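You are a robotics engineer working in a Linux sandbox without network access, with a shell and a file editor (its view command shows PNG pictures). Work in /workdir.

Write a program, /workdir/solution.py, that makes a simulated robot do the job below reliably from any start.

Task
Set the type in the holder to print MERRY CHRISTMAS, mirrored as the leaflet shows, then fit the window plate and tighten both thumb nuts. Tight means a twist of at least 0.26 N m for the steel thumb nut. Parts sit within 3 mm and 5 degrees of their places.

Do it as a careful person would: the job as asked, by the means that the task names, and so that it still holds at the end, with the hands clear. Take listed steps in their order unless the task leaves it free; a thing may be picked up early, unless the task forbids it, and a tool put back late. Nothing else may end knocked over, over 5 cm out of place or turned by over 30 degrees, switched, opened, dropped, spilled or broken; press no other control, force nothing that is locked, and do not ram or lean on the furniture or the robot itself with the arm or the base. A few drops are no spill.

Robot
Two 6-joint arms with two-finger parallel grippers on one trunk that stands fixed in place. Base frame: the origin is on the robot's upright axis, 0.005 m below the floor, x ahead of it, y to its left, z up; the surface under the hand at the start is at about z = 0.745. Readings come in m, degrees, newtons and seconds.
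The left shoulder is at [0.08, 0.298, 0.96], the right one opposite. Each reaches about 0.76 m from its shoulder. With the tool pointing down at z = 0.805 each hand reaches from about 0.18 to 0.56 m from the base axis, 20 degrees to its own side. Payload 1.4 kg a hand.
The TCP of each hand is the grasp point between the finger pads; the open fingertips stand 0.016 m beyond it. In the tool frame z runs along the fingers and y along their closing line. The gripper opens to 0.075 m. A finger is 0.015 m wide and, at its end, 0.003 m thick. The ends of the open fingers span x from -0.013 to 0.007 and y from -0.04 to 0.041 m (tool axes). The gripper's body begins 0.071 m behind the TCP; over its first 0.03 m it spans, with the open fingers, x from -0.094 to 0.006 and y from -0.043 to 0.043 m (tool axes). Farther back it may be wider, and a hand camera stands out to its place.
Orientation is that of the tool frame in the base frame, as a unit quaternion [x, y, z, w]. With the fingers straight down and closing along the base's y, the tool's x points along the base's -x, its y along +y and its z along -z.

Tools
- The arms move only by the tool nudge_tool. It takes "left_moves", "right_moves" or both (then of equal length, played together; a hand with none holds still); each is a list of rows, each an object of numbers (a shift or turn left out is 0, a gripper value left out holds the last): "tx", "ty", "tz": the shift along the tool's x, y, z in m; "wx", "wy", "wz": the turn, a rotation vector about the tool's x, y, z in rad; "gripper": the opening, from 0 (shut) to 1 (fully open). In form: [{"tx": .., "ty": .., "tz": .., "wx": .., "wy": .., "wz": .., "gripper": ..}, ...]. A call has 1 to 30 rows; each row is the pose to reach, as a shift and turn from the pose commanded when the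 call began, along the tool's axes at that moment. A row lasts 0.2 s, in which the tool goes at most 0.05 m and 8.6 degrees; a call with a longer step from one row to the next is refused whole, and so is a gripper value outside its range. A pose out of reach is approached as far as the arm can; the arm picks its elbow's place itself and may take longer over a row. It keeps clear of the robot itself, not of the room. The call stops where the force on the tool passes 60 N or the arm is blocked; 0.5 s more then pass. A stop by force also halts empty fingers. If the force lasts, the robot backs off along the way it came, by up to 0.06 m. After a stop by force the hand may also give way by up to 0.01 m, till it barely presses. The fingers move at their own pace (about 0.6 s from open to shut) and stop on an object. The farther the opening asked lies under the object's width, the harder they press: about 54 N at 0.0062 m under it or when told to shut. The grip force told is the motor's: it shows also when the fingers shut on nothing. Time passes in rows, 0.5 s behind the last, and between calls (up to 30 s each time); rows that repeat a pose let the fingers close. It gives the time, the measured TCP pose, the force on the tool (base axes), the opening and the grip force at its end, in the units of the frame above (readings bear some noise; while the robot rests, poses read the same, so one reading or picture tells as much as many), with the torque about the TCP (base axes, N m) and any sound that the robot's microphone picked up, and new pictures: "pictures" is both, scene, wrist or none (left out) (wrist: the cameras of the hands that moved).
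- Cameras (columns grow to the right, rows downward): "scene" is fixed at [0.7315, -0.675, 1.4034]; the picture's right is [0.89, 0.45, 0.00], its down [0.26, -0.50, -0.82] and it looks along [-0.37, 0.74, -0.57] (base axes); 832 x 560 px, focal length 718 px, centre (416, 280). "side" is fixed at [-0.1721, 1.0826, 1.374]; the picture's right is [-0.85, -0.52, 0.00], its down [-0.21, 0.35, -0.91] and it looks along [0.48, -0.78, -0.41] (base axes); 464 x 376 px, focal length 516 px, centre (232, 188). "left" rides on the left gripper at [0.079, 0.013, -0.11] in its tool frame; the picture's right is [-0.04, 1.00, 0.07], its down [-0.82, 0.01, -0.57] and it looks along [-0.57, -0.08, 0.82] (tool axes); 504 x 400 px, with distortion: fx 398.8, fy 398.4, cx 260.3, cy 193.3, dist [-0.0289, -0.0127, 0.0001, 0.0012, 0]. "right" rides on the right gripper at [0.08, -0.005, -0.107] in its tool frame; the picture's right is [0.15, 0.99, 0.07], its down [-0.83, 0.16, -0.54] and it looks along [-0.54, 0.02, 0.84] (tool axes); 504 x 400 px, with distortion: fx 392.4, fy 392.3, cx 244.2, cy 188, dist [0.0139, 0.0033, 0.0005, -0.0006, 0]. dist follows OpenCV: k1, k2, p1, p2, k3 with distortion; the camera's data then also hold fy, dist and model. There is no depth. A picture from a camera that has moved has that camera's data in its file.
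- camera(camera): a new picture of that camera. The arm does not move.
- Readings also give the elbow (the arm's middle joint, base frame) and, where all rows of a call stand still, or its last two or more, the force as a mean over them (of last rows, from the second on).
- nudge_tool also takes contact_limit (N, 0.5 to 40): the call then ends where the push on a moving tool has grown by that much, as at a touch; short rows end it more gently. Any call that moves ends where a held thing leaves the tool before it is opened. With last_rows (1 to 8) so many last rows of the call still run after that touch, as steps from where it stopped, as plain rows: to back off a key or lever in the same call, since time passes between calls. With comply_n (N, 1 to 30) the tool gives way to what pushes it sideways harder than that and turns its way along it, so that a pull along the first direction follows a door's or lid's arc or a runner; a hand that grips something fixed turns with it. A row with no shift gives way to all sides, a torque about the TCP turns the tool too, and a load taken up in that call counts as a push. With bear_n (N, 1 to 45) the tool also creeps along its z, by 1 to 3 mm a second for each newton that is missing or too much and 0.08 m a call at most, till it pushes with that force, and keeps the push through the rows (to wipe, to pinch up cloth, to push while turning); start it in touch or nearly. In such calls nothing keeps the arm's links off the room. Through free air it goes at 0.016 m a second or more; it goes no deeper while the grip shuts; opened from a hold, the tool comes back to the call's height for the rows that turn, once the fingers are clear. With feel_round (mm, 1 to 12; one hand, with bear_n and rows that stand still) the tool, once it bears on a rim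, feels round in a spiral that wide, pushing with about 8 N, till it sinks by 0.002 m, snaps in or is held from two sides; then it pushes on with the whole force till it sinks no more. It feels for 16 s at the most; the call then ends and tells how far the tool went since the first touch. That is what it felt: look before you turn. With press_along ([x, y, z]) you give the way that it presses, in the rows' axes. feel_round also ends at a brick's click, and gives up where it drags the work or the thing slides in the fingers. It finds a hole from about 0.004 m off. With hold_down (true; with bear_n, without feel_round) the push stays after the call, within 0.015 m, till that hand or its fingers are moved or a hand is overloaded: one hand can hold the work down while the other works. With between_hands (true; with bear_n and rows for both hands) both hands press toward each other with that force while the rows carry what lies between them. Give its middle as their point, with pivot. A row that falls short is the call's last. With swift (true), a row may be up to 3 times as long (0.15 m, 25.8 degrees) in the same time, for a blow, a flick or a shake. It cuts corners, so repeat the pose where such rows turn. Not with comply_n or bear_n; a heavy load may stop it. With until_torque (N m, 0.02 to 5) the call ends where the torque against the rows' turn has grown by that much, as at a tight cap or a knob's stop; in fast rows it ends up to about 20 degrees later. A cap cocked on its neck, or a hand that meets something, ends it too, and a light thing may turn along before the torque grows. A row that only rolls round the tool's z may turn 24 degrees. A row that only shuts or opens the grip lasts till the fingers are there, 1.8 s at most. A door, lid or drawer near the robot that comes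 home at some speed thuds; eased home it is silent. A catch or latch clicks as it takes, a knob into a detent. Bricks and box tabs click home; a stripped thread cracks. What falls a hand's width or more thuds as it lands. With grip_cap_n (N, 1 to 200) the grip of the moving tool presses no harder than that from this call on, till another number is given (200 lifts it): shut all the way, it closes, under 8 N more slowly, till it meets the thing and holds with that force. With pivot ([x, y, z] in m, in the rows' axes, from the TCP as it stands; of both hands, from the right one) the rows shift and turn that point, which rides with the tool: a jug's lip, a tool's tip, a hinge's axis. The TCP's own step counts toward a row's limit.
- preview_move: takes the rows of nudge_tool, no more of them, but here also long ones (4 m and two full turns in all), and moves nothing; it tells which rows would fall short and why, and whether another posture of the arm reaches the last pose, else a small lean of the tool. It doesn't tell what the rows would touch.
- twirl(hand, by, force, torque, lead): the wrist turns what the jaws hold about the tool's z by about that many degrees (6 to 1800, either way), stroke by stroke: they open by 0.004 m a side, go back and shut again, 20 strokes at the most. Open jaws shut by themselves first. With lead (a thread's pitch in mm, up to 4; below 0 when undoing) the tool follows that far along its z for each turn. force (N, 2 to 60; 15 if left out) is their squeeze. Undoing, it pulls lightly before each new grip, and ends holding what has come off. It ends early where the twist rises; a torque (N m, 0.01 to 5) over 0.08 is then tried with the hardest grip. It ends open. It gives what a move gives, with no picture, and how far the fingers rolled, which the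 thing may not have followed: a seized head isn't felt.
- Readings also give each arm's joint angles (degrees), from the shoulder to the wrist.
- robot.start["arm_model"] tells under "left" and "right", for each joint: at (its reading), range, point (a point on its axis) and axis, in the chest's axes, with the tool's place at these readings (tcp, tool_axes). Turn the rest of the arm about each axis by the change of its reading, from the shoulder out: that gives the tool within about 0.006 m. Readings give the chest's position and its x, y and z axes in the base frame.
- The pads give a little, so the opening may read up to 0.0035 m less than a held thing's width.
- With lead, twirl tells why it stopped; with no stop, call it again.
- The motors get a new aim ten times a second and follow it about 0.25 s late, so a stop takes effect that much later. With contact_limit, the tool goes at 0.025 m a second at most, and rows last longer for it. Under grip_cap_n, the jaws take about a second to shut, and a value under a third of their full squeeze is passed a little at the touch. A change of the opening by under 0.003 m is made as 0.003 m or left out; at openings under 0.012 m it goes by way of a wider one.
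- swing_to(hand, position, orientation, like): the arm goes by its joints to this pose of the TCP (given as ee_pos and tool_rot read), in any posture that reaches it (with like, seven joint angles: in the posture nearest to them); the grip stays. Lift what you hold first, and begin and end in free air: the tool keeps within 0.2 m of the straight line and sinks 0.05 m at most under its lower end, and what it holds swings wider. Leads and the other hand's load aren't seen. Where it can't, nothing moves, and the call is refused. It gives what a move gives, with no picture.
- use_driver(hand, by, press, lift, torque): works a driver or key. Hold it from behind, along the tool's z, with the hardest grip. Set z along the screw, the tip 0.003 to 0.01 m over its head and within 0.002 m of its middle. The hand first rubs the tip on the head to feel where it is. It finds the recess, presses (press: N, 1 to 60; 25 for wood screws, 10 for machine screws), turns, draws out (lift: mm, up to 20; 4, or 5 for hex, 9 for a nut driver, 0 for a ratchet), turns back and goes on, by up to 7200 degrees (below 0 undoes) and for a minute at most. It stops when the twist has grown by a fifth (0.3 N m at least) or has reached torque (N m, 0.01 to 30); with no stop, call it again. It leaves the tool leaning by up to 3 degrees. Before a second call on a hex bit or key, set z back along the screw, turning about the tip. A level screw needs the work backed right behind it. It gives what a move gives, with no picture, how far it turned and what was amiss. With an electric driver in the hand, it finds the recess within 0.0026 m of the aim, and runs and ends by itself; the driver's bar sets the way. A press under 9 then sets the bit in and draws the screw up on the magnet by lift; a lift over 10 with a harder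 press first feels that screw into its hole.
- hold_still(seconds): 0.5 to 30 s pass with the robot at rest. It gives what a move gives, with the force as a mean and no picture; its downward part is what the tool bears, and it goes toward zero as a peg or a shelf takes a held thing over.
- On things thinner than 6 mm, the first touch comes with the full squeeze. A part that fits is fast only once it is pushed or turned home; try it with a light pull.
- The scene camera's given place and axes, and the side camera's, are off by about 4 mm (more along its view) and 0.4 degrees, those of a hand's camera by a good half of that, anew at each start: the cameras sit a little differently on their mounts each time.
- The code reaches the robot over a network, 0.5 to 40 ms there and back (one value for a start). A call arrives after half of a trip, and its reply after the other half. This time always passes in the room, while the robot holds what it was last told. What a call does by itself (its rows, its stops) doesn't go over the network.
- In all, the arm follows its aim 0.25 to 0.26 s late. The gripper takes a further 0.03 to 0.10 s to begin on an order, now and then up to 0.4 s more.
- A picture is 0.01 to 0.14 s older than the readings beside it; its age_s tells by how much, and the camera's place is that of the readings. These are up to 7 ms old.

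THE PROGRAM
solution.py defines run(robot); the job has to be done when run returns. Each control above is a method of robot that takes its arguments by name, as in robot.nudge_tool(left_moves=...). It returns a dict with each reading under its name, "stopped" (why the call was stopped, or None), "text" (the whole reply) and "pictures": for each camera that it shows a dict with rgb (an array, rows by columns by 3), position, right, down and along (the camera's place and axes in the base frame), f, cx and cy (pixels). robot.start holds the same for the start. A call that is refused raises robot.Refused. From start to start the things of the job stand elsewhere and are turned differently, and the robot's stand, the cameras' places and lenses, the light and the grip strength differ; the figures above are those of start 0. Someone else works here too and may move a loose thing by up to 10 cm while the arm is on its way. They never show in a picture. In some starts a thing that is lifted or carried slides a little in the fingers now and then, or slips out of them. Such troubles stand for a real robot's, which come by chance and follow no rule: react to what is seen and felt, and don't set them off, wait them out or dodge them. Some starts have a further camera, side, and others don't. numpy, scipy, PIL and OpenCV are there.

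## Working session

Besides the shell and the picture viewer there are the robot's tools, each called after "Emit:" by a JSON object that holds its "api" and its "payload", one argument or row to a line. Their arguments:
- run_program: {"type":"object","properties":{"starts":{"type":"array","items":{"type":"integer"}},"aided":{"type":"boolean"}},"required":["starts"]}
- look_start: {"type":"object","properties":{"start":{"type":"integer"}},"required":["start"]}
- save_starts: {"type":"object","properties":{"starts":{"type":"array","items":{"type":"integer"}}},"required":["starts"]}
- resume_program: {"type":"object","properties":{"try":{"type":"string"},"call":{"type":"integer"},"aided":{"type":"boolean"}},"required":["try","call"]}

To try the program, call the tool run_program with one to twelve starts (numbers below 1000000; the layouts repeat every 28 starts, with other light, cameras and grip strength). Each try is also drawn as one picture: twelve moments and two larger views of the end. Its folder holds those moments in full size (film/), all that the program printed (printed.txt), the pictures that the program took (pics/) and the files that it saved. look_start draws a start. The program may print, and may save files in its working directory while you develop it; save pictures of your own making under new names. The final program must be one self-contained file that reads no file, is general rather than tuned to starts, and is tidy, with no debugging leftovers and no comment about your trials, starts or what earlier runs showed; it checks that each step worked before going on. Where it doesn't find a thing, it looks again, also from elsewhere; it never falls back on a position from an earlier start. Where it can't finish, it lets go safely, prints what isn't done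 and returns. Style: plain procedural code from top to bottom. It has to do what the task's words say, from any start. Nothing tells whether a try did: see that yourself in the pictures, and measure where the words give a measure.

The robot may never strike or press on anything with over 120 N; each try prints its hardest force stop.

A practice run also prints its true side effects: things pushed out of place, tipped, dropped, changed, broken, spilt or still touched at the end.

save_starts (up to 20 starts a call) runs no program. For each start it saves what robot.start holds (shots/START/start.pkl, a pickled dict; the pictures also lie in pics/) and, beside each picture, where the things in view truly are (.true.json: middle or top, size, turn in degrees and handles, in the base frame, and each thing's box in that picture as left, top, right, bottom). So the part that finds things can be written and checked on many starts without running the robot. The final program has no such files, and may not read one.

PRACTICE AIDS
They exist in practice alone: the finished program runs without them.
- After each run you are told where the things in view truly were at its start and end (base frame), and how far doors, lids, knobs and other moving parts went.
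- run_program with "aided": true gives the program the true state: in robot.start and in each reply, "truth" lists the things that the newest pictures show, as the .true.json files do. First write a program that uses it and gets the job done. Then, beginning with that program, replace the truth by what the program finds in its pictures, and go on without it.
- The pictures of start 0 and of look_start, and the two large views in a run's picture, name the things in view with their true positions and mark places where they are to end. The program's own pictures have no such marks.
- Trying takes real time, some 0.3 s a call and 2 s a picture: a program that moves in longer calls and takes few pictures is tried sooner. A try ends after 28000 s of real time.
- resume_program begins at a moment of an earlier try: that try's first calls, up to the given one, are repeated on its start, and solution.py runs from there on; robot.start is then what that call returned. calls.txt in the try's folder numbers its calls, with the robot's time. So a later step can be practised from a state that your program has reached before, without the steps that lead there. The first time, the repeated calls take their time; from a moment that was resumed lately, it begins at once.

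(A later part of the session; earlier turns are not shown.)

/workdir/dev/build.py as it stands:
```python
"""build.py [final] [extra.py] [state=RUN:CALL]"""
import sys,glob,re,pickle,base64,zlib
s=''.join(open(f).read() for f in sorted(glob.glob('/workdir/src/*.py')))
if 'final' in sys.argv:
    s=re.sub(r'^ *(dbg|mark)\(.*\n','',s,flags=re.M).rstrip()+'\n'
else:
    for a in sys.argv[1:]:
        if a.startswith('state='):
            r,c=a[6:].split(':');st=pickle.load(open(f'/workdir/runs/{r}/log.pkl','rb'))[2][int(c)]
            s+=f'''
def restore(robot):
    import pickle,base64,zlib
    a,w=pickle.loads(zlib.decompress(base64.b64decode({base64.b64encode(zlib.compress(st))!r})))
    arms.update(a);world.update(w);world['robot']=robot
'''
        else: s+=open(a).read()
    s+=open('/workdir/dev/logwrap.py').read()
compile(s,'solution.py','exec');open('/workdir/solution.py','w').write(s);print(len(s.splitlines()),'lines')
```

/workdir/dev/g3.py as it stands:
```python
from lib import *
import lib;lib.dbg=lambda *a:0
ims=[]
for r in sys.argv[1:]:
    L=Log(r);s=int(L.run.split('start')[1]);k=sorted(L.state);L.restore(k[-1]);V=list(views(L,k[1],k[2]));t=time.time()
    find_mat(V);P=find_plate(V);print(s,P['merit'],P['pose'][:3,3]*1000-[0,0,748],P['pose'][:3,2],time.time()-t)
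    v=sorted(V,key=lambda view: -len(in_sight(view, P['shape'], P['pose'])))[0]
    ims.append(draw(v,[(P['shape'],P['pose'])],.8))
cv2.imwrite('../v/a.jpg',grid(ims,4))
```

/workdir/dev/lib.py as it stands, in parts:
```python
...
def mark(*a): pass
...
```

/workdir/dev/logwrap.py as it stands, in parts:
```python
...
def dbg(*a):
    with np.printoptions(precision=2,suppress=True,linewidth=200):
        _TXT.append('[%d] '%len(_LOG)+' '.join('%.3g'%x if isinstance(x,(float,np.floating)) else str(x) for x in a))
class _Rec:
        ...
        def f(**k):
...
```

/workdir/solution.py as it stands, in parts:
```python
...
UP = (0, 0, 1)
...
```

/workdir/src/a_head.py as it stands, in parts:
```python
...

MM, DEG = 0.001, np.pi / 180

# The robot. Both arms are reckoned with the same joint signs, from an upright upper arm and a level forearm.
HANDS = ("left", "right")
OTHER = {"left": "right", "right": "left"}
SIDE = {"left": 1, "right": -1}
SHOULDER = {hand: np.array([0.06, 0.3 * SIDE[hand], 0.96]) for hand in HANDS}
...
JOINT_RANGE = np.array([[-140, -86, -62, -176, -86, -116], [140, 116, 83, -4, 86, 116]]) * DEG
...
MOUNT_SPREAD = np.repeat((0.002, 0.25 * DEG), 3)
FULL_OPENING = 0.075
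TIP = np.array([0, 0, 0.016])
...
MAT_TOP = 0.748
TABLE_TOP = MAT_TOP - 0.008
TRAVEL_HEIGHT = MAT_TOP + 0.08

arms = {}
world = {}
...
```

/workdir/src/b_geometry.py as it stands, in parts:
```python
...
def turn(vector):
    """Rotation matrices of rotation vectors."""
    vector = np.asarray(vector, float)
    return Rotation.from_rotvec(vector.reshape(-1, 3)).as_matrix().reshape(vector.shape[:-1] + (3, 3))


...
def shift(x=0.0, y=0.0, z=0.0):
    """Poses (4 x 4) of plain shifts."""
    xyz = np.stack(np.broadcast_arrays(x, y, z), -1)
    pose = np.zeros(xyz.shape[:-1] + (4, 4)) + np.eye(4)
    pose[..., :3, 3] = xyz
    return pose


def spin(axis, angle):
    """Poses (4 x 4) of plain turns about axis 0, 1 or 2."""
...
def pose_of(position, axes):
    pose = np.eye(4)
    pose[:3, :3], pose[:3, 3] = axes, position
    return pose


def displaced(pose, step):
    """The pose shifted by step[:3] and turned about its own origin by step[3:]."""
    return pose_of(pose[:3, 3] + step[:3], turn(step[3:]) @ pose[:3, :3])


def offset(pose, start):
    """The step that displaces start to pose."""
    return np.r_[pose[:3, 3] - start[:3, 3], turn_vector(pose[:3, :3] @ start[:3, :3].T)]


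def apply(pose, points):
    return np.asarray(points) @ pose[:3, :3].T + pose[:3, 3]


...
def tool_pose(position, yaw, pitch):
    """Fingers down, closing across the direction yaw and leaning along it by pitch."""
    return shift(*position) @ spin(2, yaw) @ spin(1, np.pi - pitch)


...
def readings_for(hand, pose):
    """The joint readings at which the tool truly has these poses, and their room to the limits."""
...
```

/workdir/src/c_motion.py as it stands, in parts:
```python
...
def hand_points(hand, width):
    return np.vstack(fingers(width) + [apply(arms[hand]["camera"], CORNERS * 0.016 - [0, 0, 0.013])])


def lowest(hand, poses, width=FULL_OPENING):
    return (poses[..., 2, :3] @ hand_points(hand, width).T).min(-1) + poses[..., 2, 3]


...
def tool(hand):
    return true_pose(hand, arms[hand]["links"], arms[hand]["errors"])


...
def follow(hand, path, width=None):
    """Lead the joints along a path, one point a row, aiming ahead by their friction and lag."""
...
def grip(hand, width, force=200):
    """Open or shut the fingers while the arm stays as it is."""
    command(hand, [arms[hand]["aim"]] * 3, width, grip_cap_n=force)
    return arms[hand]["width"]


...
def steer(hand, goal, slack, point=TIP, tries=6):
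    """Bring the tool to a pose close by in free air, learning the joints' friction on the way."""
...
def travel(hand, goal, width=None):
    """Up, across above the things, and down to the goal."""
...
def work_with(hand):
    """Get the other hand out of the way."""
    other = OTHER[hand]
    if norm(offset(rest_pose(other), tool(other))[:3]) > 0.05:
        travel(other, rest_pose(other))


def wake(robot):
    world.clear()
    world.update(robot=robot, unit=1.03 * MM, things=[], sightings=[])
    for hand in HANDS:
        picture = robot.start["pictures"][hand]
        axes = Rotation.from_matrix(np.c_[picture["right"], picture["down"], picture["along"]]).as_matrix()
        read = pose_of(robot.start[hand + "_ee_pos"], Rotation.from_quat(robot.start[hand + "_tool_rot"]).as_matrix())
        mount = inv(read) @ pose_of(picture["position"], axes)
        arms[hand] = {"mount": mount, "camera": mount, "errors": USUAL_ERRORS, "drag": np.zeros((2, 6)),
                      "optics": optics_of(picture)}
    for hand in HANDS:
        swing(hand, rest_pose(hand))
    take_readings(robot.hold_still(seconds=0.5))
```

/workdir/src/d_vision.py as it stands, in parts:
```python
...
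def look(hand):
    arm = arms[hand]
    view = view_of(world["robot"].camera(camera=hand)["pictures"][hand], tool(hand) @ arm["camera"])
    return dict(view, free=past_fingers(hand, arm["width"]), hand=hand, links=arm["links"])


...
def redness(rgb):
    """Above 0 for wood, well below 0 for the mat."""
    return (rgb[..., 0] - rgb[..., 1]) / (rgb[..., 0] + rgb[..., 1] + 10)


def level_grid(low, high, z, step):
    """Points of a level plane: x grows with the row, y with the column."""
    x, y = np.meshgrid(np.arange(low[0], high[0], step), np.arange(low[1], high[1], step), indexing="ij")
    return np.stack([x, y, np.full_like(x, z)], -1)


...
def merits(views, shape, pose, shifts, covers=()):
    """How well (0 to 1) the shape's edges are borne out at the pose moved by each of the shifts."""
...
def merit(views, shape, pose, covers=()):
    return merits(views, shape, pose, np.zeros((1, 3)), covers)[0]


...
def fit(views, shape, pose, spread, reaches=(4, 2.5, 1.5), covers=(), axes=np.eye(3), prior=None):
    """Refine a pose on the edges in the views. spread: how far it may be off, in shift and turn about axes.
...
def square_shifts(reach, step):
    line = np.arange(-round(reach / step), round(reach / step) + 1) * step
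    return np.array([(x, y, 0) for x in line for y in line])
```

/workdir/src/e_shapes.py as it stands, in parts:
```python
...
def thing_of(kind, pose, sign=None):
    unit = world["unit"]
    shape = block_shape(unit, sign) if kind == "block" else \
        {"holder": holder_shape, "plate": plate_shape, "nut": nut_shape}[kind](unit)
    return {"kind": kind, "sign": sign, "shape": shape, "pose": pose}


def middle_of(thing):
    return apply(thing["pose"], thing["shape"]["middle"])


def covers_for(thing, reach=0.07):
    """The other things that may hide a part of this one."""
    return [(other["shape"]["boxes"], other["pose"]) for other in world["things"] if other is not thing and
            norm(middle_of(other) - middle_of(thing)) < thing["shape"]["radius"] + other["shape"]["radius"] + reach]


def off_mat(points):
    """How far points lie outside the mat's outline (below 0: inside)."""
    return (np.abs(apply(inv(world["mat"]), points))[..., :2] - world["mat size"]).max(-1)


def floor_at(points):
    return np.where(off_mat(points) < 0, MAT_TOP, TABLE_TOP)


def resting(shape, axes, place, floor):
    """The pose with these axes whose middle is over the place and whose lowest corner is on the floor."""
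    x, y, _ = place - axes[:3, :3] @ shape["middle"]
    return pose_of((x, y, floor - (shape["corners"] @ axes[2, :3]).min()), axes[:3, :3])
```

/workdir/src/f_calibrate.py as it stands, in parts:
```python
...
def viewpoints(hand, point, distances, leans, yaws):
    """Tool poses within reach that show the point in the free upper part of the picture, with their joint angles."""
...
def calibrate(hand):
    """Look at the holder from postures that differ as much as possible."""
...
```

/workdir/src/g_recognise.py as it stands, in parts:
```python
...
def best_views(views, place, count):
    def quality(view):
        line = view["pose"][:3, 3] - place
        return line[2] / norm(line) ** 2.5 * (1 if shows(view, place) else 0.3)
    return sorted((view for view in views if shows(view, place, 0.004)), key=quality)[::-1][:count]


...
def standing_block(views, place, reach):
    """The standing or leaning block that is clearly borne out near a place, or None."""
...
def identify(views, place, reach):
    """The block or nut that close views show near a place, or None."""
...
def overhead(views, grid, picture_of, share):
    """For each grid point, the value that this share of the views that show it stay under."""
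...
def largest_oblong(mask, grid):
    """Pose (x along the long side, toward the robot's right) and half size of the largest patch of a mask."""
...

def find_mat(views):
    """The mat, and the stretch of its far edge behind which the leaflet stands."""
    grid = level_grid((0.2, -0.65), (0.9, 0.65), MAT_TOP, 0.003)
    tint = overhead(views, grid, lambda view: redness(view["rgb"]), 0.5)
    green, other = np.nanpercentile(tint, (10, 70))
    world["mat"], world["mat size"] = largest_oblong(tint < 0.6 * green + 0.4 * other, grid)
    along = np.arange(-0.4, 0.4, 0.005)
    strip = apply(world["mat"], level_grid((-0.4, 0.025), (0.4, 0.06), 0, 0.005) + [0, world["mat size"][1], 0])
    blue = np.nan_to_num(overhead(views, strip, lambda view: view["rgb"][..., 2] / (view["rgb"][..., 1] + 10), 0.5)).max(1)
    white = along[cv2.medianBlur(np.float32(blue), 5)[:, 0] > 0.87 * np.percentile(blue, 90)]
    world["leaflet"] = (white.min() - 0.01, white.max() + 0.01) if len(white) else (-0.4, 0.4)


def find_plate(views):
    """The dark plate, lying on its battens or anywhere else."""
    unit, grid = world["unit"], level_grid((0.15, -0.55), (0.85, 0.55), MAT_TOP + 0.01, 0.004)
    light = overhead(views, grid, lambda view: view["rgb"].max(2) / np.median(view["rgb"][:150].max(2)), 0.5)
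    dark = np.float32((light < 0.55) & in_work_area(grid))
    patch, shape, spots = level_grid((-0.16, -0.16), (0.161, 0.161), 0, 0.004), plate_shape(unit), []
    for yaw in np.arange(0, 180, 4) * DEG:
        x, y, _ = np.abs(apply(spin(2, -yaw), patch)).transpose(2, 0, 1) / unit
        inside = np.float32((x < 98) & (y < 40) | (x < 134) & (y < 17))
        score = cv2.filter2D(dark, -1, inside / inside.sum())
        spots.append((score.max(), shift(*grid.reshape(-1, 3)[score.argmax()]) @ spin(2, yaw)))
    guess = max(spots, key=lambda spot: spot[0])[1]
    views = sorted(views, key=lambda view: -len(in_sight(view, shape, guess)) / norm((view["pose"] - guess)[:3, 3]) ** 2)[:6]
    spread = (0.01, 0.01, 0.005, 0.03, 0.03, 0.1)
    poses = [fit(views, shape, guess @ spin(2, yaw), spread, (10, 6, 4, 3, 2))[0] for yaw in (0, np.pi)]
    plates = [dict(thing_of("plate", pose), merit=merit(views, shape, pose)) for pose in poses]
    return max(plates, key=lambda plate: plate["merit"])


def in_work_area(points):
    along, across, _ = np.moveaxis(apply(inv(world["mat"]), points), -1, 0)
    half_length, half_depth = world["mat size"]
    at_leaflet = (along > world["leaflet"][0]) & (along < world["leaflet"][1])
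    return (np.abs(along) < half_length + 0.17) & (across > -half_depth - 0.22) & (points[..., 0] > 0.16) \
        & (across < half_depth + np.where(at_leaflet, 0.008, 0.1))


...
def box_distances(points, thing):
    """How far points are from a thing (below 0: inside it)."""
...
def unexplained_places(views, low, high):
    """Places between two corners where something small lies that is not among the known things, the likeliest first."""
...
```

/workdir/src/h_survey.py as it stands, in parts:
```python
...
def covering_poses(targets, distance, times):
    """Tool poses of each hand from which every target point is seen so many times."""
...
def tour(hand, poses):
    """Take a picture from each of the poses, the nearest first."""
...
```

View /workdir/v/a.jpg

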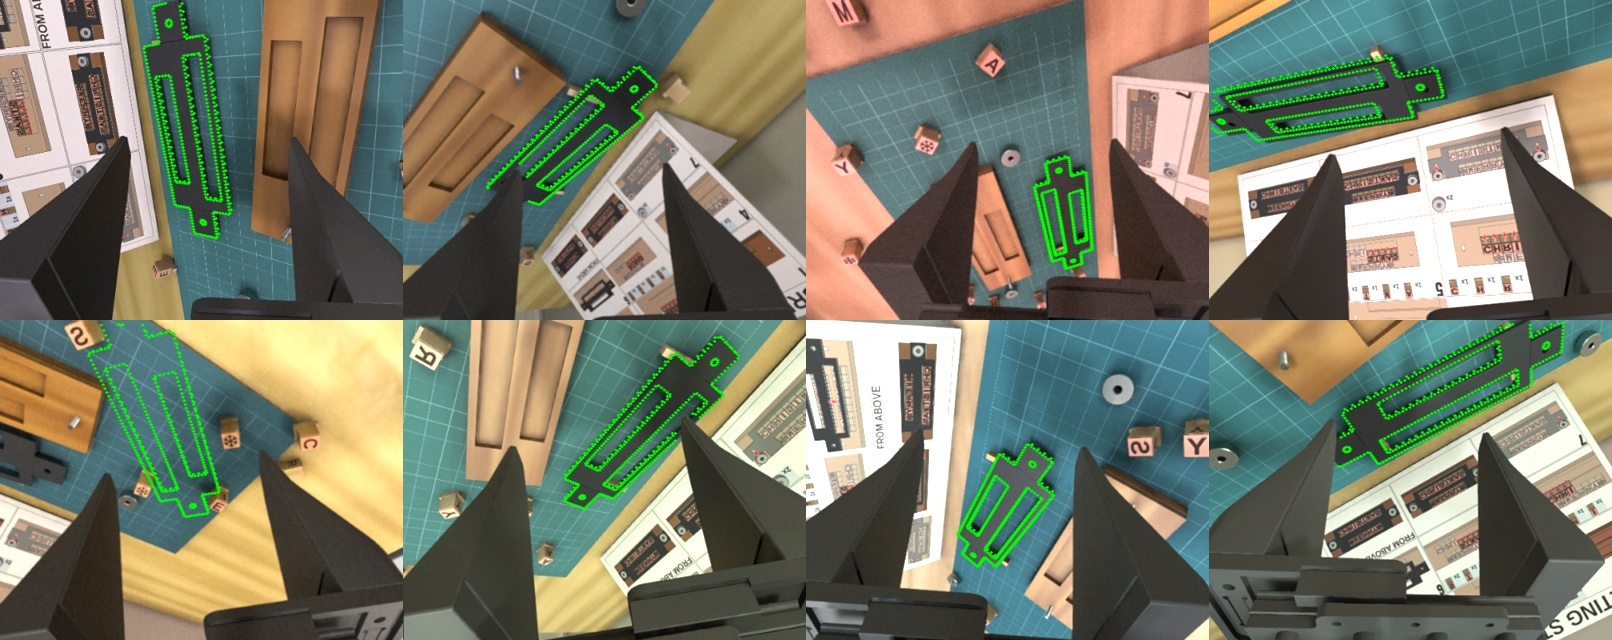

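```bash
cd /workdir && python - <<'E'
p='src/g_recognise.py';s=open(p).read()
s=s.replace('''def find_mat(views):''','''def mat_coloured(views, grid):
    tint = overhead(views, grid, lambda view: redness(view["rgb"]), 0.5)
    green, other = np.nanpercentile(tint, (10, 70))
    return tint < 0.6 * green + 0.4 * other


def find_mat(views):''').replace('''    tint = overhead(views, grid, lambda view: redness(view["rgb"]), 0.5)
    green, other = np.nanpercentile(tint, (10, 70))
    world["mat"], world["mat size"] = largest_oblong(tint < 0.6 * green + 0.4 * other, grid)
''','''    world["mat"], world["mat size"] = largest_oblong(mat_coloured(views, grid), grid)
''').replace("np.float32((light < 0.55) & in_work_area(grid))","np.float32((light < 0.6) & ~mat_coloured(views, grid) & in_work_area(grid))")
open(p,'w').write(s)
E
cat >> src/h_survey.py <<'E'
def close_views(place, count, distances=(0.2, 0.24, 0.28)):
    """Pictures of a place from near by: the first from above, the others from other sides."""
    hand = "left" if place[1] > 0 else "right"
    poses, _ = viewpoints(hand, place, distances, np.arange(-10, 41, 10) * DEG, np.arange(-150, 151, 30) * DEG)
    poses = poses[leaflet_room(hand_places(hand, poses, FULL_OPENING)).min(1) > 0.02]
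    if not len(poses):
        return []
    lines = (poses @ arms[hand]["camera"])[:, :3, 3] - place
    distance = norm(lines, axis=1)
    lines /= distance[:, None]
    quality = lines[:, 2] - 2 * distance
    chosen = [quality.argmax()]
    while len(chosen) < count:
        chosen.append((quality + norm(lines[:, None] - lines[chosen], axis=2).min(1).clip(0, 0.6)).argmax())
    return list(tour(hand, poses[chosen]))


def things_of(kind):
    return [thing for thing in world["things"] if thing["kind"] == kind]


def forget(thing):
    world["things"] = [other for other in world["things"] if other is not thing]


def all_found():
    return len(things_of("block")) >= len("".join(ROWS)) and len(things_of("nut")) >= 2


def search(views, low, high):
    """Add the things between two corners to the known ones, looking closer where the views leave doubt."""
    for _ in range(2):
        for place in unexplained_places(views, low, high):
            block = standing_block(best_views(views, place, 3), place, 0.016)
            world["things"] += [block] if block else []
    for place in unexplained_places(views, low, high)[:14]:
        if not all_found() and all(box_distances(place, thing) > 0.008 for thing in world["things"]):
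            near = close_views(place, 3)
            thing = near and identify(near, place, 0.028)
            dbg("  inspected", place / MM, thing and (thing["kind"], thing["sign"], thing["merit"]))
            world["things"] += [thing] if thing else []


def views_of_area(low, high):
    targets = level_grid(low, high, MAT_TOP + 0.01, 0.04).reshape(-1, 3)
    poses = covering_poses(targets, 0.31, 2)
    return [view for hand in HANDS[::-1] for view in tour(hand, poses[hand])]


def survey():
    """Look over the whole table and note where everything lies."""
    world["back"] = world["holder"]["pose"][0, 3] + 0.19
    world["holder"] = thing_of("holder", world["holder"]["pose"])
    views = views_of_area((0.18, -0.52), (world["back"] + 0.03, 0.521))
    find_mat(views)
    world["plate"] = find_plate(views)
    world["things"] = [world["holder"], world["plate"]]
    search(views, (0.16, -0.56), (0.85, 0.56))


E
python - <<'E'
p='/workdir/src/a_head.py';s=open(p).read()
s=s.replace('''MM, DEG = 0.001, np.pi / 180
''','''MM, DEG = 0.001, np.pi / 180

# The far and the near row, each from the robot's right to its left, as the leaflet shows them. * is a snowflake.
ROWS = ("*MERRY*", "CHRISTMAS")
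''');open(p,'w').write(s)
p='/workdir/src/c_motion.py';s=open(p).read()
s=s.replace('''def lowest(''','''def hand_places(hand, poses, width):
    return hand_points(hand, width) @ np.swapaxes(poses[..., :3, :3], -1, -2) + poses[..., None, :3, 3]


def lowest(''');open(p,'w').write(s)
E
python - <<'E'
import json,glob
print(open('/workdir/shots/0/pics/'+sorted(f.split('/')[-1] for f in glob.glob('/workdir/shots/0/pics/*scene*true.json'))[0]).read()[:900])
E
ls runs/010_start0/pics | head -3; ls runs/010_start0/pics | wc -l
```

```text
{"time_s": 0.0, "things": [{"name": "wooden type holder", "centre": [0.527, 0.102, 0.771], "size": [0.251, 0.081, 0.037], "yaw": -88.0, "tilt": 0, "foot_top_z": [0.753, 0.789], "box": [480, 283, 591, 414]}, {"name": "snowflake type block", "centre": [0.42, -0.08, 0.759], "size": [0.016, 0.024, 0.028], "yaw": -87.0, "tilt": 0, "foot_top_z": [0.745, 0.773], "box": [400, 388, 423, 416]}, {"name": "letter m type block", "centre": [0.528, 0.399, 0.767], "size": [0.016, 0.024, 0.028], "yaw": -105.0, "tilt": 0, "foot_top_z": [0.753, 0.781], "box": [588, 230, 606, 251]}, {"name": "letter e type block", "centre": [0.695, 0.358, 0.763], "size": [0.016, 0.024, 0.028], "yaw": -103.0, "tilt": 28, "foot_top_z": [0.745, 0.781], "box": [682, 269, 707, 292]}, {"name": "letter r type block", "centre": [0.44, 0.468, 0.763], "size": [0.016, 0.024, 0.028], "yaw": -25.0, "tilt": 21, "foot_top_z": [0.745, 0.78
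000_left.json
000_left.png
000_right.json
150
```

View /workdir/start0/pics/000_side.png

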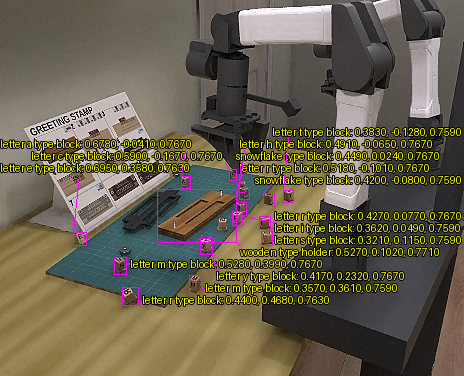

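```bash
cd /workdir && cat > src/i_plan.py <<'E'
# ---------------------------------------------------------------- choosing grips and places

def leaflet_room(points):
    """How far points are from the leaflet, which leans away behind the mat."""
    along, across, up = np.moveaxis(apply(inv(world["mat"]), points), -1, 0)
    before = (world["mat size"][1] + 0.008 - across) * np.sin(60 * DEG) + (up + 0.008) * np.cos(60 * DEG)
    return np.max([before, world["leaflet"][0] + 0.01 - along, along - world["leaflet"][1] + 0.01], axis=0)


def clearance(points, ignored=()):
    """How near (up to 0.02 m) the points come to the leaflet or to a thing that is not ignored."""
    room, points = min(leaflet_room(points).min(), 0.02), points[points[:, 2] < MAT_TOP + 0.07]
    for thing in world["things"]:
        near = points[norm(points - middle_of(thing), axis=1) < thing["shape"]["radius"] + 0.02]
        if len(near) and not any(thing is other for other in ignored):
            room = min(room, box_distances(near, thing).min())
    return room


def hand_room(hand, pose, width, ignored=()):
    """The hand's clearance at a pose; the fingers' ends may come down to the floor."""
    points = hand_places(hand, pose, width)
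    upper = points[norm(points - apply(pose, TIP), axis=1) > 0.06]
    return min(clearance(points, ignored), (upper[:, 2] - floor_at(upper)).min())


def strain(hand, poses):
    """How awkward tool poses are for the arm: 0 when easy, infinite when out of reach."""
    q, room = readings_for(hand, poses)
    cost = np.maximum(1 - room / (15 * DEG), 0) + (q[..., 5] / (150 * DEG)) ** 2
    return np.where((room > 1.5 * DEG) & (poses[..., 1, 3] * SIDE[hand] > -0.2), cost, np.inf)


def grip_pose(point, closing, pitch, twist=0.0):
    """The tool pose that closes along a direction with the fingers' ends 4 mm beyond a point."""
    ahead = np.cross(closing, UP)
    ahead /= norm(ahead)
    return pose_of(point, np.c_[ahead, closing, np.cross(ahead, closing)]) @ tool_pose((0, 0, 0), twist, pitch) \
        @ shift(0, 0, 0.004 - TIP[2])


def is_lying(block):
    return block["pose"][2, 2] < 0.7


def carrying_grips(thing):
    """Ways to take a block or nut: tool pose, the thing's width between the pads, and a cost."""
    pose, unit, pitches = thing["pose"], world["unit"], np.arange(-30, 56, 5) * DEG
    if thing["kind"] == "nut":
        return [(grip_pose(pose[:3, 3] + [0, 0, 0.005 + 0.004 * abs(np.sin(pitch))], spin(2, yaw)[:3, 1], pitch),
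                 2 * NUT_RADIUS * unit, abs(pitch)) for yaw in np.arange(0, 360, 10) * DEG for pitch in pitches]
    point = apply(pose, (0, 0, 17 * unit)) + [0, 0, 0.002 * is_lying(thing)]
    return [(grip_pose(point, side * pose[:3, axis], pitch, twist), (width + 13 * abs(np.sin(twist))) * unit,
             0.5 * abs(pitch) + 8 * abs(twist) + 3 * abs(pose[2, axis]))
            for axis, width in ((0, 17), (1, 18.8)) if abs(pose[2, axis]) < 0.6
            for side in (1, -1) for pitch in pitches for twist in np.arange(-45, 46, 15) * DEG]


def setting_grips(block):
    """Grips on a block's front and back that leave its sides and its foot free."""
    pose, unit = block["pose"], world["unit"]
    return [(grip_pose(apply(pose, (0, 0, 21 * unit)) - side * pose[:3, 0] * 0.0013, side * pose[:3, 1], pitch * DEG),
             18.8 * unit, abs(pitch - 20) / 10) for side in (1, -1) for pitch in (15, 20, 25) if pose[2, 2] > 0.99]


def reachable_grips(thing, grips):
    """Those of the grips that a hand can get to, the best first."""
    options = []
    for hand in HANDS if grips else ():
        for (pose, width, cost), awkward in zip(grips, strain(hand, np.array([one[0] for one in grips]))):
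            if np.isfinite(awkward):
                options.append({"hand": hand, "hold": inv(pose) @ thing["pose"], "width": width, "cost": cost + awkward})
    return sorted(options, key=lambda option: option["cost"])


def plan_move(thing, grips, goals, costs=0.0):
    """The best of the grips with which a hand can bring the thing to one of the goal poses, or None."""
    best = {"cost": np.inf}
    for option in reachable_grips(thing, grips):
        hand, back, opening = option["hand"], inv(option["hold"]), option["width"] + GAPE
        if option["cost"] >= best["cost"]:
            break
        total = option["cost"] + costs + strain(hand, goals @ back)
        if total.min() >= best["cost"]:
            continue
        room = hand_room(hand, thing["pose"] @ back, opening, [thing])
        total += max(0.008 - room, 0) * 600 if room > -0.002 else np.inf
        for k in np.argsort(total)[:40]:
            if total[k] < best["cost"] and hand_room(hand, goals[k] @ back, opening, [thing]) > 0.005:
                best = dict(option, cost=total[k], goal=goals[k])
    return best if "goal" in best else None


def free_spots(thing, count=10):
    """Level places with room around them, in easy reach of a hand, and a cost for each."""
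    grid = level_grid((0.26, -0.5), (0.52, 0.501), 0, 0.02).reshape(-1, 3)
    grid[:, 2] = floor_at(grid)
    across = apply(inv(world["mat"]), grid)[:, 1]
    grid = grid[(np.abs(off_mat(grid)) > 0.026) & (across > -world["mat size"][1] - 0.17) & in_work_area(grid)]
    others = [other for other in world["things"] + world["reserved"] if other is not thing]
    room = np.min([box_distances(grid + [0, 0, 0.008], other) for other in others], axis=0)
    spots, costs = [], []
    for hand in HANDS:
        radius = norm((grid - SHOULDER[hand])[:, :2], axis=1)
        cost = np.maximum(0.07 - room, 0) * 60 + np.maximum(np.abs(radius - 0.33) - 0.07, 0) * 8 + 100 * (room < 0.035)
        for _ in range(count):
            spots.append(grid[cost.argmin()])
            costs.append(cost.min())
            cost[norm(grid - spots[-1], axis=1) < 0.05] = np.inf
    return np.array(spots), np.array(costs)


def poses_at(spots, costs, thing, attitudes):
    """Each of the attitudes, turned every way, resting on each of the spots; and the costs again."""
    turned = [resting(thing["shape"], spin(2, yaw) @ attitude, np.zeros(3), 0)
              for attitude in attitudes for yaw in np.arange(0, 360, 20) * DEG]
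    return (shift(*spots.T)[:, None] @ np.array(turned)).reshape(-1, 4, 4), np.repeat(costs, len(turned))


E
cat > src/j_handle.py <<'E'
# ---------------------------------------------------------------- taking and putting down

def refit(view, thing, spread, reach, axes=np.eye(3), turns=(np.eye(4),)):
    """Find a thing in one view near where it should be. Gives its merit and pose."""
    shape, pose, covers = thing["shape"], thing["pose"], covers_for(thing)
    line = middle_of(thing) - view["pose"][:3, 3]
    across = np.cross(line, view["pose"][:3, 1])
    plane = np.array([across, np.cross(line, across), line])
    shifts, trials = square_shifts(reach, reach / 8) @ (plane / norm(plane, axis=1)[:, None]), []
    for start in shift(*middle_of(thing)) @ turns @ shift(*-middle_of(thing)) @ pose:
        start = shift(*shifts[merits([view], shape, start, shifts, covers).argmax()]) @ start
        found = fit([view], shape, start, spread, (4, 2.5, 1.5), covers, axes, pose)[0]
        trials.append((merit([view], shape, found, covers), found))
    return max(trials, key=lambda trial: trial[0])


def glide(hand, goal, pace=0.008, width=None):
    """Move in a straight line, by so much in a row."""
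    start = tool(hand)
    step = offset(goal, start)
    rows = 2 + int(norm(step * np.repeat((1, 0.12), 3)) / pace)
    shares = np.sin(np.linspace(0, np.pi / 2, rows + 1)[1:]) ** 1.5
    path = readings_for(hand, np.array([displaced(start, step * share) for share in shares]))[0]
    return follow(hand, np.clip(path, *JOINT_RANGE), width)


def above(pose, height):
    return shift(0, 0, height) @ pose


def see_held(hand, thing):
    """Measure how the thing sits in the hand. Gives the view."""
    arm, view, pose = arms[hand], look(hand), tool(hand)
    turns = [pose_of(np.zeros(3), turn(pose[:3, 1] * angle * DEG)) for angle in (0, -8, 8)]
    thing["pose"] = pose @ arm["hold"]
    thing["merit"], found = refit(view, thing, (0.003, 0.002, 0.003, 0.02, 0.1, 0.02), 0.008, pose[:3, :3], turns)
    dbg("  held", thing["merit"], offset(inv(pose) @ found, arm["hold"]) / np.repeat((MM, DEG), 3))
    if thing["merit"] > 0.3:
        thing["pose"], arm["hold"] = found, inv(pose) @ found
    return view


def take(thing, plan, force=25):
    """Pick a thing up as planned, after a last look at it. Tells whether the hand then holds it."""
    hand, back, width = plan["hand"], inv(plan["hold"]), plan["width"]
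    work_with(hand)
    travel(hand, above(thing["pose"] @ back, 0.04), FULL_OPENING)
    score, pose = refit(look(hand), thing, (0.003, 0.003, 0.002, 0.02, 0.02, 0.1), 0.008, turns=spin(2, np.array([0, -8, 8]) * DEG))
    dbg("  last look", score, offset(pose, thing["pose"]) / np.repeat((MM, DEG), 3))
    if score < 0.3:
        return False
    thing["pose"] = pose
    glide(hand, above(pose @ back, 0.024), width=width + GAPE)
    glide(hand, pose @ back)
    steer(hand, pose @ back, (0.001, 0.0012, 2 * DEG, 1.5 * DEG), tries=3)
    arms[hand]["hold"] = inv(tool(hand)) @ pose
    grip(hand, 0, force)
    dbg("  gripped", arms[hand]["width"] / MM, width / MM)
    glide(hand, above(pose @ back, 0.045), 0.012)
    see_held(hand, thing)
    return arms[hand]["width"] > width / 2


def put_down(hand, thing, goal):
    arm = arms[hand]
    pose = goal @ inv(arm["hold"])
    travel(hand, above(pose, 0.025))
    glide(hand, above(pose, -0.001), 0.006)
    grip(hand, arm["width"] + GAPE)
    thing["pose"] = goal
    glide(hand, above(pose, 0.045), 0.012)
    score, pose = refit(look(hand), thing, (0.003, 0.003, 0.002, 0.02, 0.02, 0.1), 0.008, turns=spin(2, np.array([0, -8, 8]) * DEG))
    dbg("  put down", score, offset(pose, thing["pose"]) / np.repeat((MM, DEG), 3))
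    if score > 0.3:
        thing["pose"] = pose
    return score > 0.3


E
sed -i 's/^FULL_OPENING = 0.075/FULL_OPENING, GAPE = 0.075, 0.014/; s/^TRAVEL_HEIGHT = MAT_TOP + 0.08/TRAVEL_HEIGHT = MAT_TOP + 0.09/' src/a_head.py
sed -i 's/things=\[\], sightings=\[\])/things=[], reserved=[], sightings=[])/' src/c_motion.py
cat > dev/e3.py <<'E'
def run(robot):
    wake(robot)
    for h in HANDS: calibrate(h);mark('cal')
    survey();mark('survey')
    print(''.join(t['sign'] or '?' for t in things_of('block')),len(things_of('nut')),round(world['plate']['merit'],2))
E
python dev/build.py dev/e3.py
```

```text
1416 lines
```

Emit:
{"api": "run_program", "payload": {
  "starts": [0,2,5,15,21,24]
}}

```text
start 0: the program ran to its end; ended at 282 s after 150 calls; force stops 0; side effects: none; picture: runs/011_start0/film.png
truly, at the start (base frame, m): wooden type holder middle [0.527, 0.102, 0.771], turned -88.0 degrees; snowflake type block middle [0.42, -0.08, 0.759], turned -87.0 degrees; letter m type block middle [0.528, 0.399, 0.767], turned -105.0 degrees; letter e type block middle [0.695, 0.358, 0.763], turned -103.0 degrees; letter r type block middle [0.44, 0.468, 0.763], turned -25.0 degrees; letter r type block middle [0.518, -0.101, 0.767], turned 28.0 degrees; letter y type block middle [0.417, 0.232, 0.767], turned 169.0 degrees; snowflake type block middle [0.449, 0.024, 0.767], turned -116.0 degrees; letter c type block middle [0.59, -0.167, 0.767], turned -131.0 degrees; letter h type block middle [0.491, -0.065, 0.767], turned -107.0 degrees; letter r type block middle [0.427, 0.077, 0.767], turned 3.0 degrees; letter i type block middle [0.362, 0.049, 0.759], turned 135.0 degrees; letter s type block middle [0.321, 0.115, 0.759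], turned 134.0 degrees; letter t type block middle [0.383, -0.128, 0.759], turned -110.0 degrees; letter m type block middle [0.357, 0.361, 0.759], turned -171.0 degrees; letter a type block middle [0.678, -0.041, 0.767], turned 6.0 degrees
truly, at the end (base frame, m): wooden type holder middle [0.527, 0.102, 0.771], turned -88.0 degrees; snowflake type block middle [0.42, -0.08, 0.759], turned -87.0 degrees; letter m type block middle [0.528, 0.399, 0.767], turned -105.0 degrees; letter e type block middle [0.695, 0.358, 0.763], turned -103.0 degrees; letter r type block middle [0.44, 0.468, 0.763], turned -25.0 degrees; letter r type block middle [0.518, -0.101, 0.767], turned 28.0 degrees; letter y type block middle [0.417, 0.232, 0.767], turned 169.0 degrees; snowflake type block middle [0.449, 0.024, 0.767], turned -116.0 degrees; letter c type block middle [0.59, -0.167, 0.767], turned -131.0 degrees; letter h type block middle [0.491, -0.065, 0.767], turned -107.0 degrees; letter r type block middle [0.427, 0.077, 0.767], turned 3.0 degrees; letter i type block middle [0.362, 0.049, 0.759], turned 135.0 degrees; letter s type block middle [0.321, 0.115, 0.759], turned 134.0 degrees; letter t type block middle [0.383, -0.128, 0.759], turned -110.0 degrees; letter m type block middle [0.357, 0.361, 0.759], turned -171.0 degrees; letter a type block middle [0.678, -0.041, 0.767], turned 6.0 degrees
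CSRHYRA*TMMRSI* 2 0.63
real 155 cpu 15

start 2: the program ran to its end; ended at 332 s after 169 calls; force stops 0; side effects: none; picture: runs/011_start2/film.png
truly, at the start (base frame, m): wooden type holder middle [0.534, 0.074, 0.774], turned -94.0 degrees; snowflake type block middle [0.378, 0.43, 0.762], turned 29.0 degrees; letter m type block middle [0.332, -0.057, 0.762], turned -74.0 degrees; letter e type block middle [0.712, 0.269, 0.755], turned 3.0 degrees; letter r type block middle [0.581, 0.386, 0.769], turned 2.0 degrees; letter r type block middle [0.623, -0.065, 0.769], turned 177.0 degrees; letter y type block middle [0.345, 0.128, 0.762], turned -128.0 degrees; snowflake type block middle [0.344, 0.253, 0.755], turned -128.0 degrees; letter c type block middle [0.45, 0.046, 0.769], turned -168.0 degrees; letter h type block middle [0.337, -0.192, 0.762], turned 52.0 degrees; letter r type block middle [0.373, 0.03, 0.762], turned 76.0 degrees; letter i type block middle [0.362, -0.126, 0.762], turned -155.0 degrees; letter s type block middle [0.363, 0.222, 0.765], turned 91.0 degrees; letter t type block middle [0.568, -0.258, 0.755], turned -51.0 degrees; letter m type block middle [0.313, 0.309, 0.762], turned -30.0 degrees; letter a type block middle [0.42, 0.125, 0.769], turned 173.0 degrees
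truly, at the end (base frame, m): wooden type holder middle [0.534, 0.074, 0.774], turned -94.0 degrees; snowflake type block middle [0.378, 0.43, 0.762], turned 29.0 degrees; letter m type block middle [0.332, -0.057, 0.762], turned -74.0 degrees; letter e type block middle [0.712, 0.269, 0.755], turned 3.0 degrees; letter r type block middle [0.581, 0.386, 0.769], turned 2.0 degrees; letter r type block middle [0.623, -0.065, 0.769], turned 177.0 degrees; letter y type block middle [0.345, 0.128, 0.762], turned -128.0 degrees; snowflake type block middle [0.344, 0.253, 0.755], turned -128.0 degrees; letter c type block middle [0.45, 0.046, 0.769], turned -168.0 degrees; letter h type block middle [0.337, -0.192, 0.762], turned 52.0 degrees; letter r type block middle [0.373, 0.03, 0.762], turned 76.0 degrees; letter i type block middle [0.362, -0.126, 0.762], turned -155.0 degrees; letter s type block middle [0.363, 0.222, 0.765], turned 91.0 degrees; letter t type block middle [0.568, -0.258, 0.755], turned -51.0 degrees; letter m type block middle [0.313, 0.309, 0.762], turned -30.0 degrees; letter a type block middle [0.42, 0.125, 0.769], turned 173.0 degrees
SRARYSMHRM*CI??? 1 0.66
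real 181 cpu 15

start 5: the program ran to its end; ended at 269 s after 151 calls; force stops 0; side effects: none; picture: runs/011_start5/film.png
truly, at the start (base frame, m): wooden type holder middle [0.6, -0.038, 0.766], turned -76.0 degrees; snowflake type block middle [0.61, 0.182, 0.761], turned -76.0 degrees; letter m type block middle [0.439, -0.39, 0.754], turned -60.0 degrees; letter e type block middle [0.567, 0.272, 0.761], turned -81.0 degrees; letter r type block middle [0.457, 0.007, 0.761], turned -160.0 degrees; letter r type block middle [0.414, -0.153, 0.754], turned -21.0 degrees; letter y type block middle [0.473, -0.41, 0.748], turned -180.0 degrees; snowflake type block middle [0.481, 0.215, 0.761], turned 142.0 degrees; letter c type block middle [0.428, 0.28, 0.761], turned -127.0 degrees; letter h type block middle [0.698, -0.264, 0.761], turned -154.0 degrees; letter r type block middle [0.478, 0.315, 0.748], turned -26.0 degrees; letter i type block middle [0.353, -0.181, 0.754], turned -44.0 degrees; letter s type block middle [0.364, 0.12, 0.754], turned 33.0 degrees; letter t type block middle [0.699, -0.317, 0.761], turned 5.0 degrees; letter m type block middle [0.355, -0.023, 0.754], turned 150.0 degrees; letter a type block middle [0.512, -0.087, 0.761], turned -132.0 degrees
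truly, at the end (base frame, m): wooden type holder middle [0.6, -0.038, 0.766], turned -76.0 degrees; snowflake type block middle [0.61, 0.182, 0.761], turned -76.0 degrees; letter m type block middle [0.439, -0.39, 0.754], turned -60.0 degrees; letter e type block middle [0.567, 0.272, 0.761], turned -81.0 degrees; letter r type block middle [0.457, 0.007, 0.761], turned -160.0 degrees; letter r type block middle [0.414, -0.153, 0.754], turned -21.0 degrees; letter y type block middle [0.473, -0.41, 0.748], turned -180.0 degrees; snowflake type block middle [0.481, 0.215, 0.761], turned 142.0 degrees; letter c type block middle [0.428, 0.28, 0.761], turned -127.0 degrees; letter h type block middle [0.698, -0.264, 0.761], turned -154.0 degrees; letter r type block middle [0.478, 0.315, 0.748], turned -26.0 degrees; letter i type block middle [0.353, -0.181, 0.754], turned -44.0 degrees; letter s type block middle [0.364, 0.12, 0.754], turned 33.0 degrees; letter t type block middle [0.699, -0.317, 0.761], turned 5.0 degrees; letter m type block middle [0.355, -0.023, 0.754], turned 150.0 degrees; letter a type block middle [0.512, -0.087, 0.761], turned -132.0 degrees
AERCMHSS**TMRI?? 2 0.56
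real 149 cpu 13

start 15: the program ran to its end; ended at 258 s after 143 calls; force stops 0; side effects: none; picture: runs/011_start15/film.png
truly, at the start (base frame, m): wooden type holder middle [0.464, 0.126, 0.77], turned -70.0 degrees; snowflake type block middle [0.351, 0.092, 0.759], turned -73.0 degrees; letter m type block middle [0.348, -0.186, 0.759], turned -117.0 degrees; letter e type block middle [0.653, 0.337, 0.756], turned 89.0 degrees; letter r type block middle [0.396, 0.114, 0.766], turned -95.0 degrees; letter r type block middle [0.449, 0.364, 0.766], turned 116.0 degrees; letter y type block middle [0.472, -0.055, 0.766], turned 138.0 degrees; snowflake type block middle [0.547, -0.025, 0.766], turned -178.0 degrees; letter c type block middle [0.516, -0.203, 0.766], turned 2.0 degrees; letter h type block middle [0.322, -0.145, 0.759], turned -152.0 degrees; letter r type block middle [0.357, 0.055, 0.759], turned -107.0 degrees; letter i type block middle [0.459, -0.251, 0.759], turned -140.0 degrees; letter s type block middle [0.332, 0.153, 0.759], turned 72.0 degrees; letter t type block middle [0.383, 0.43, 0.766], turned -76.0 degrees; letter m type block middle [0.208, 0.24, 0.759], turned -169.0 degrees; letter a type block middle [0.628, -0.109, 0.766], turned 173.0 degrees
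truly, at the end (base frame, m): wooden type holder middle [0.464, 0.126, 0.77], turned -70.0 degrees; snowflake type block middle [0.351, 0.092, 0.759], turned -73.0 degrees; letter m type block middle [0.348, -0.186, 0.759], turned -117.0 degrees; letter e type block middle [0.653, 0.337, 0.756], turned 89.0 degrees; letter r type block middle [0.396, 0.114, 0.766], turned -95.0 degrees; letter r type block middle [0.449, 0.364, 0.766], turned 116.0 degrees; letter y type block middle [0.472, -0.055, 0.766], turned 138.0 degrees; snowflake type block middle [0.547, -0.025, 0.766], turned -178.0 degrees; letter c type block middle [0.516, -0.203, 0.766], turned 2.0 degrees; letter h type block middle [0.322, -0.145, 0.759], turned -152.0 degrees; letter r type block middle [0.357, 0.055, 0.759], turned -107.0 degrees; letter i type block middle [0.459, -0.251, 0.759], turned -140.0 degrees; letter s type block middle [0.332, 0.153, 0.759], turned 72.0 degrees; letter t type block middle [0.383, 0.43, 0.766], turned -76.0 degrees; letter m type block middle [0.208, 0.24, 0.759], turned -169.0 degrees; letter a type block middle [0.628, -0.109, 0.766], turned 173.0 degrees
YARC**SHSMRIRTM? 2 0.11
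real 145 cpu 14

start 21: the program ran to its end; ended at 268 s after 149 calls; force stops 0; side effects: none; picture: runs/011_start21/film.png
truly, at the start (base frame, m): wooden type holder middle [0.542, -0.008, 0.76], turned -76.0 degrees; snowflake type block middle [0.332, 0.225, 0.748], turned -140.0 degrees; letter m type block middle [0.48, -0.168, 0.756], turned 128.0 degrees; letter e type block middle [0.474, 0.202, 0.756], turned -173.0 degrees; letter r type block middle [0.334, -0.004, 0.748], turned -157.0 degrees; letter r type block middle [0.465, -0.23, 0.742], turned 40.0 degrees; letter y type block middle [0.735, -0.225, 0.756], turned 34.0 degrees; snowflake type block middle [0.374, -0.052, 0.748], turned -3.0 degrees; letter c type block middle [0.555, 0.244, 0.756], turned -153.0 degrees; letter h type block middle [0.538, -0.402, 0.745], turned -169.0 degrees; letter r type block middle [0.389, 0.022, 0.745], turned -67.0 degrees; letter i type block middle [0.35, -0.099, 0.748], turned 101.0 degrees; letter s type block middle [0.281, 0.081, 0.748], turned 159.0 degrees; letter t type block middle [0.42, -0.119, 0.745], turned 113.0 degrees; letter m type block middle [0.55, 0.154, 0.756], turned -163.0 degrees; letter a type block middle [0.55, -0.33, 0.756], turned 73.0 degrees
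truly, at the end (base frame, m): wooden type holder middle [0.542, -0.008, 0.76], turned -76.0 degrees; snowflake type block middle [0.332, 0.225, 0.748], turned -140.0 degrees; letter m type block middle [0.48, -0.168, 0.756], turned 128.0 degrees; letter e type block middle [0.474, 0.202, 0.756], turned -173.0 degrees; letter r type block middle [0.334, -0.004, 0.748], turned -157.0 degrees; letter r type block middle [0.465, -0.23, 0.742], turned 40.0 degrees; letter y type block middle [0.735, -0.225, 0.756], turned 34.0 degrees; snowflake type block middle [0.374, -0.052, 0.748], turned -3.0 degrees; letter c type block middle [0.555, 0.244, 0.756], turned -153.0 degrees; letter h type block middle [0.538, -0.402, 0.745], turned -169.0 degrees; letter r type block middle [0.389, 0.022, 0.745], turned -67.0 degrees; letter i type block middle [0.35, -0.099, 0.748], turned 101.0 degrees; letter s type block middle [0.281, 0.081, 0.748], turned 159.0 degrees; letter t type block middle [0.42, -0.119, 0.745], turned 113.0 degrees; letter m type block middle [0.55, 0.154, 0.756], turned -163.0 degrees; letter a type block middle [0.55, -0.33, 0.756], turned 73.0 degrees
SIMSAYCRTE**M??? 2 0.59
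real 146 cpu 13

start 24: the program ran to its end; ended at 254 s after 142 calls; force stops 0; side effects: none; picture: runs/011_start24/film.png
truly, at the start (base frame, m): wooden type holder middle [0.517, -0.001, 0.766], turned -97.0 degrees; snowflake type block middle [0.585, 0.161, 0.761], turned -39.0 degrees; letter m type block middle [0.357, 0.083, 0.754], turned 35.0 degrees; letter e type block middle [0.621, -0.291, 0.761], turned 119.0 degrees; letter r type block middle [0.394, 0.048, 0.747], turned 29.0 degrees; letter r type block middle [0.406, -0.383, 0.75], turned -19.0 degrees; letter y type block middle [0.355, -0.355, 0.754], turned -36.0 degrees; snowflake type block middle [0.77, 0.216, 0.761], turned -41.0 degrees; letter c type block middle [0.489, 0.268, 0.761], turned 72.0 degrees; letter h type block middle [0.442, -0.177, 0.761], turned 4.0 degrees; letter r type block middle [0.441, -0.002, 0.761], turned -15.0 degrees; letter i type block middle [0.591, 0.245, 0.761], turned -16.0 degrees; letter s type block middle [0.361, -0.249, 0.761], turned 167.0 degrees; letter t type block middle [0.486, -0.24, 0.761], turned 147.0 degrees; letter m type block middle [0.494, 0.358, 0.754], turned 79.0 degrees; letter a type block middle [0.458, 0.16, 0.761], turned -175.0 degrees
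truly, at the end (base frame, m): wooden type holder middle [0.517, -0.001, 0.766], turned -97.0 degrees; snowflake type block middle [0.585, 0.161, 0.761], turned -39.0 degrees; letter m type block middle [0.357, 0.083, 0.754], turned 35.0 degrees; letter e type block middle [0.621, -0.291, 0.761], turned 119.0 degrees; letter r type block middle [0.394, 0.048, 0.747], turned 29.0 degrees; letter r type block middle [0.406, -0.383, 0.75], turned -19.0 degrees; letter y type block middle [0.355, -0.355, 0.754], turned -36.0 degrees; snowflake type block middle [0.77, 0.216, 0.761], turned -41.0 degrees; letter c type block middle [0.489, 0.268, 0.761], turned 72.0 degrees; letter h type block middle [0.442, -0.177, 0.761], turned 4.0 degrees; letter r type block middle [0.441, -0.002, 0.761], turned -15.0 degrees; letter i type block middle [0.591, 0.245, 0.761], turned -16.0 degrees; letter s type block middle [0.361, -0.249, 0.761], turned 167.0 degrees; letter t type block middle [0.486, -0.24, 0.761], turned 147.0 degrees; letter m type block middle [0.494, 0.358, 0.754], turned 79.0 degrees; letter a type block middle [0.458, 0.16, 0.761], turned -175.0 degrees
MASHCETMYISR**?? 2 0.62
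real 144 cpu 14
```

```bash
cd /workdir && for s in 0 2; do grep -v -e sight -e colour -e calibrated -e "standing 1.[3-9]" runs/011_start$s/dbg.txt | grep -v '^ ' | grep -v "standing 0 None" | cut -c1-130 | head -32; done; cd dev; python g3.py 15 0 2 5
```

```text
[24] MARK cal
[45] MARK cal
[111]   busy [0.52 0.51 0.51 0.47 0.46 0.46 0.46 0.46 0.45 0.41 0.39 0.39 0.38 0.37 0.34 0.34 0.32 0.27 0.17 0.08 0.08]
[111]    standing 1.09 ('E', np.float64(0.3))
[111]    standing 0.843 ('Y', np.float64(0.1))
[111]   busy [0.46 0.32 0.27 0.17 0.08 0.08]
[111]    standing 1.09 ('E', np.float64(0.3))
[111]    standing 0.843 ('Y', np.float64(0.1))
[111]   busy [0.46 0.32 0.27 0.17 0.08 0.08]
[117]    standing 1.23 ('E', np.float64(0.46))
[117]    nut 0.307
[117]    lying [np.float64(0.38), np.float64(0.4)]
[117]   inspected [696. 356. 760.] None
[124]    nut 0.818
[124]   inspected [564. 344. 760.] ('nut', None, np.float64(0.8177467856640741))
[133]    standing 1.06 ('I', np.float64(0.19))
[133]    nut 0.684
[133]   inspected [740. -72. 760.] ('nut', None, np.float64(0.6837863306845388))
[133]   inspected [832. -88. 760.] []
[142]    nut 0.178
[142]    lying [np.float64(0.27), np.float64(0.29)]
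[142]   inspected [648. 484. 760.] None
[150]    nut 0.154
[150]    lying [np.float64(0.21), np.float64(0.23)]
[150]   inspected [ 460. -228.  760.] None
[150] MARK survey
[23] MARK cal
[45] MARK cal
[99]   busy [0.6  0.52 0.5  0.5  0.48 0.46 0.46 0.45 0.44 0.42 0.4  0.35 0.35 0.34 0.33 0.32 0.31 0.3  0.1  0.09 0.09 0.07]
[99]    standing 1.08 ('I', np.float64(0.25))
[99]   busy [0.35 0.34 0.33 0.32 0.31 0.23 0.12 0.1  0.09 0.09]
[99]    standing 1.08 ('I', np.float64(0.25))
[99]   busy [0.35 0.34 0.33 0.32 0.31 0.23 0.12 0.1  0.09 0.09]
[107]    standing 0.989 ('I', np.float64(0.22))
[107]    nut 0.307
[107]    lying [np.float64(0.49), np.float64(0.46)]
[107]   inspected [ 564. -252.  760.] ('block', None, np.float64(0.4907717692057292))
[118]    nut 0.33
[118]    lying [np.float64(0.65), np.float64(0.55)]
[118]   inspected [344. 276. 760.] ('block', None, np.float64(0.647356855365592))
[124]    standing 0.954 ('I', np.float64(0.13))
[124]    nut 0.301
[124]    lying [np.float64(0.55), np.float64(0.31)]
[124]   inspected [704. 280. 760.] ('block', None, np.float64(0.5503284454345703))
[131]    nut 0.841
[131]   inspected [592. 308. 760.] ('nut', None, np.float64(0.8408584731454063))
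[139]    nut 0.44
[139]    lying [np.float64(0.28), np.float64(0.29)]
[139]   inspected [668. -64. 760.] None
[146]    standing 1.16 ('S', np.float64(0.33))
[146]    nut 0.418
[146]    lying [np.float64(0.37), np.float64(0.37)]
[146]   inspected [ 792. -144.  760.] None
[154]    nut 0.228
[154]    lying [np.float64(0.23), np.float64(0.24)]
[154]   inspected [708.  52. 760.] None
[161]    nut 0.18
[161]    lying [np.float64(0.3), np.float64(0.29)]
15 0.1137213603697044 [150.89 294.85  12.82] [-0.06 -0.02  1.  ] 0.9782860279083252
0 0.5502857664688371 [648.77 139.29   6.38] [-0.02 -0.01  1.  ] 1.1082139015197754
2 0.5655919149707315 [655.36 127.84   9.2 ] [ 0.   -0.01  1.  ] 1.2105681896209717
5 0.5372906576672268 [692.24 -41.65   7.3 ] [ 0.02 -0.01  1.  ] 1.0993406772613525
```

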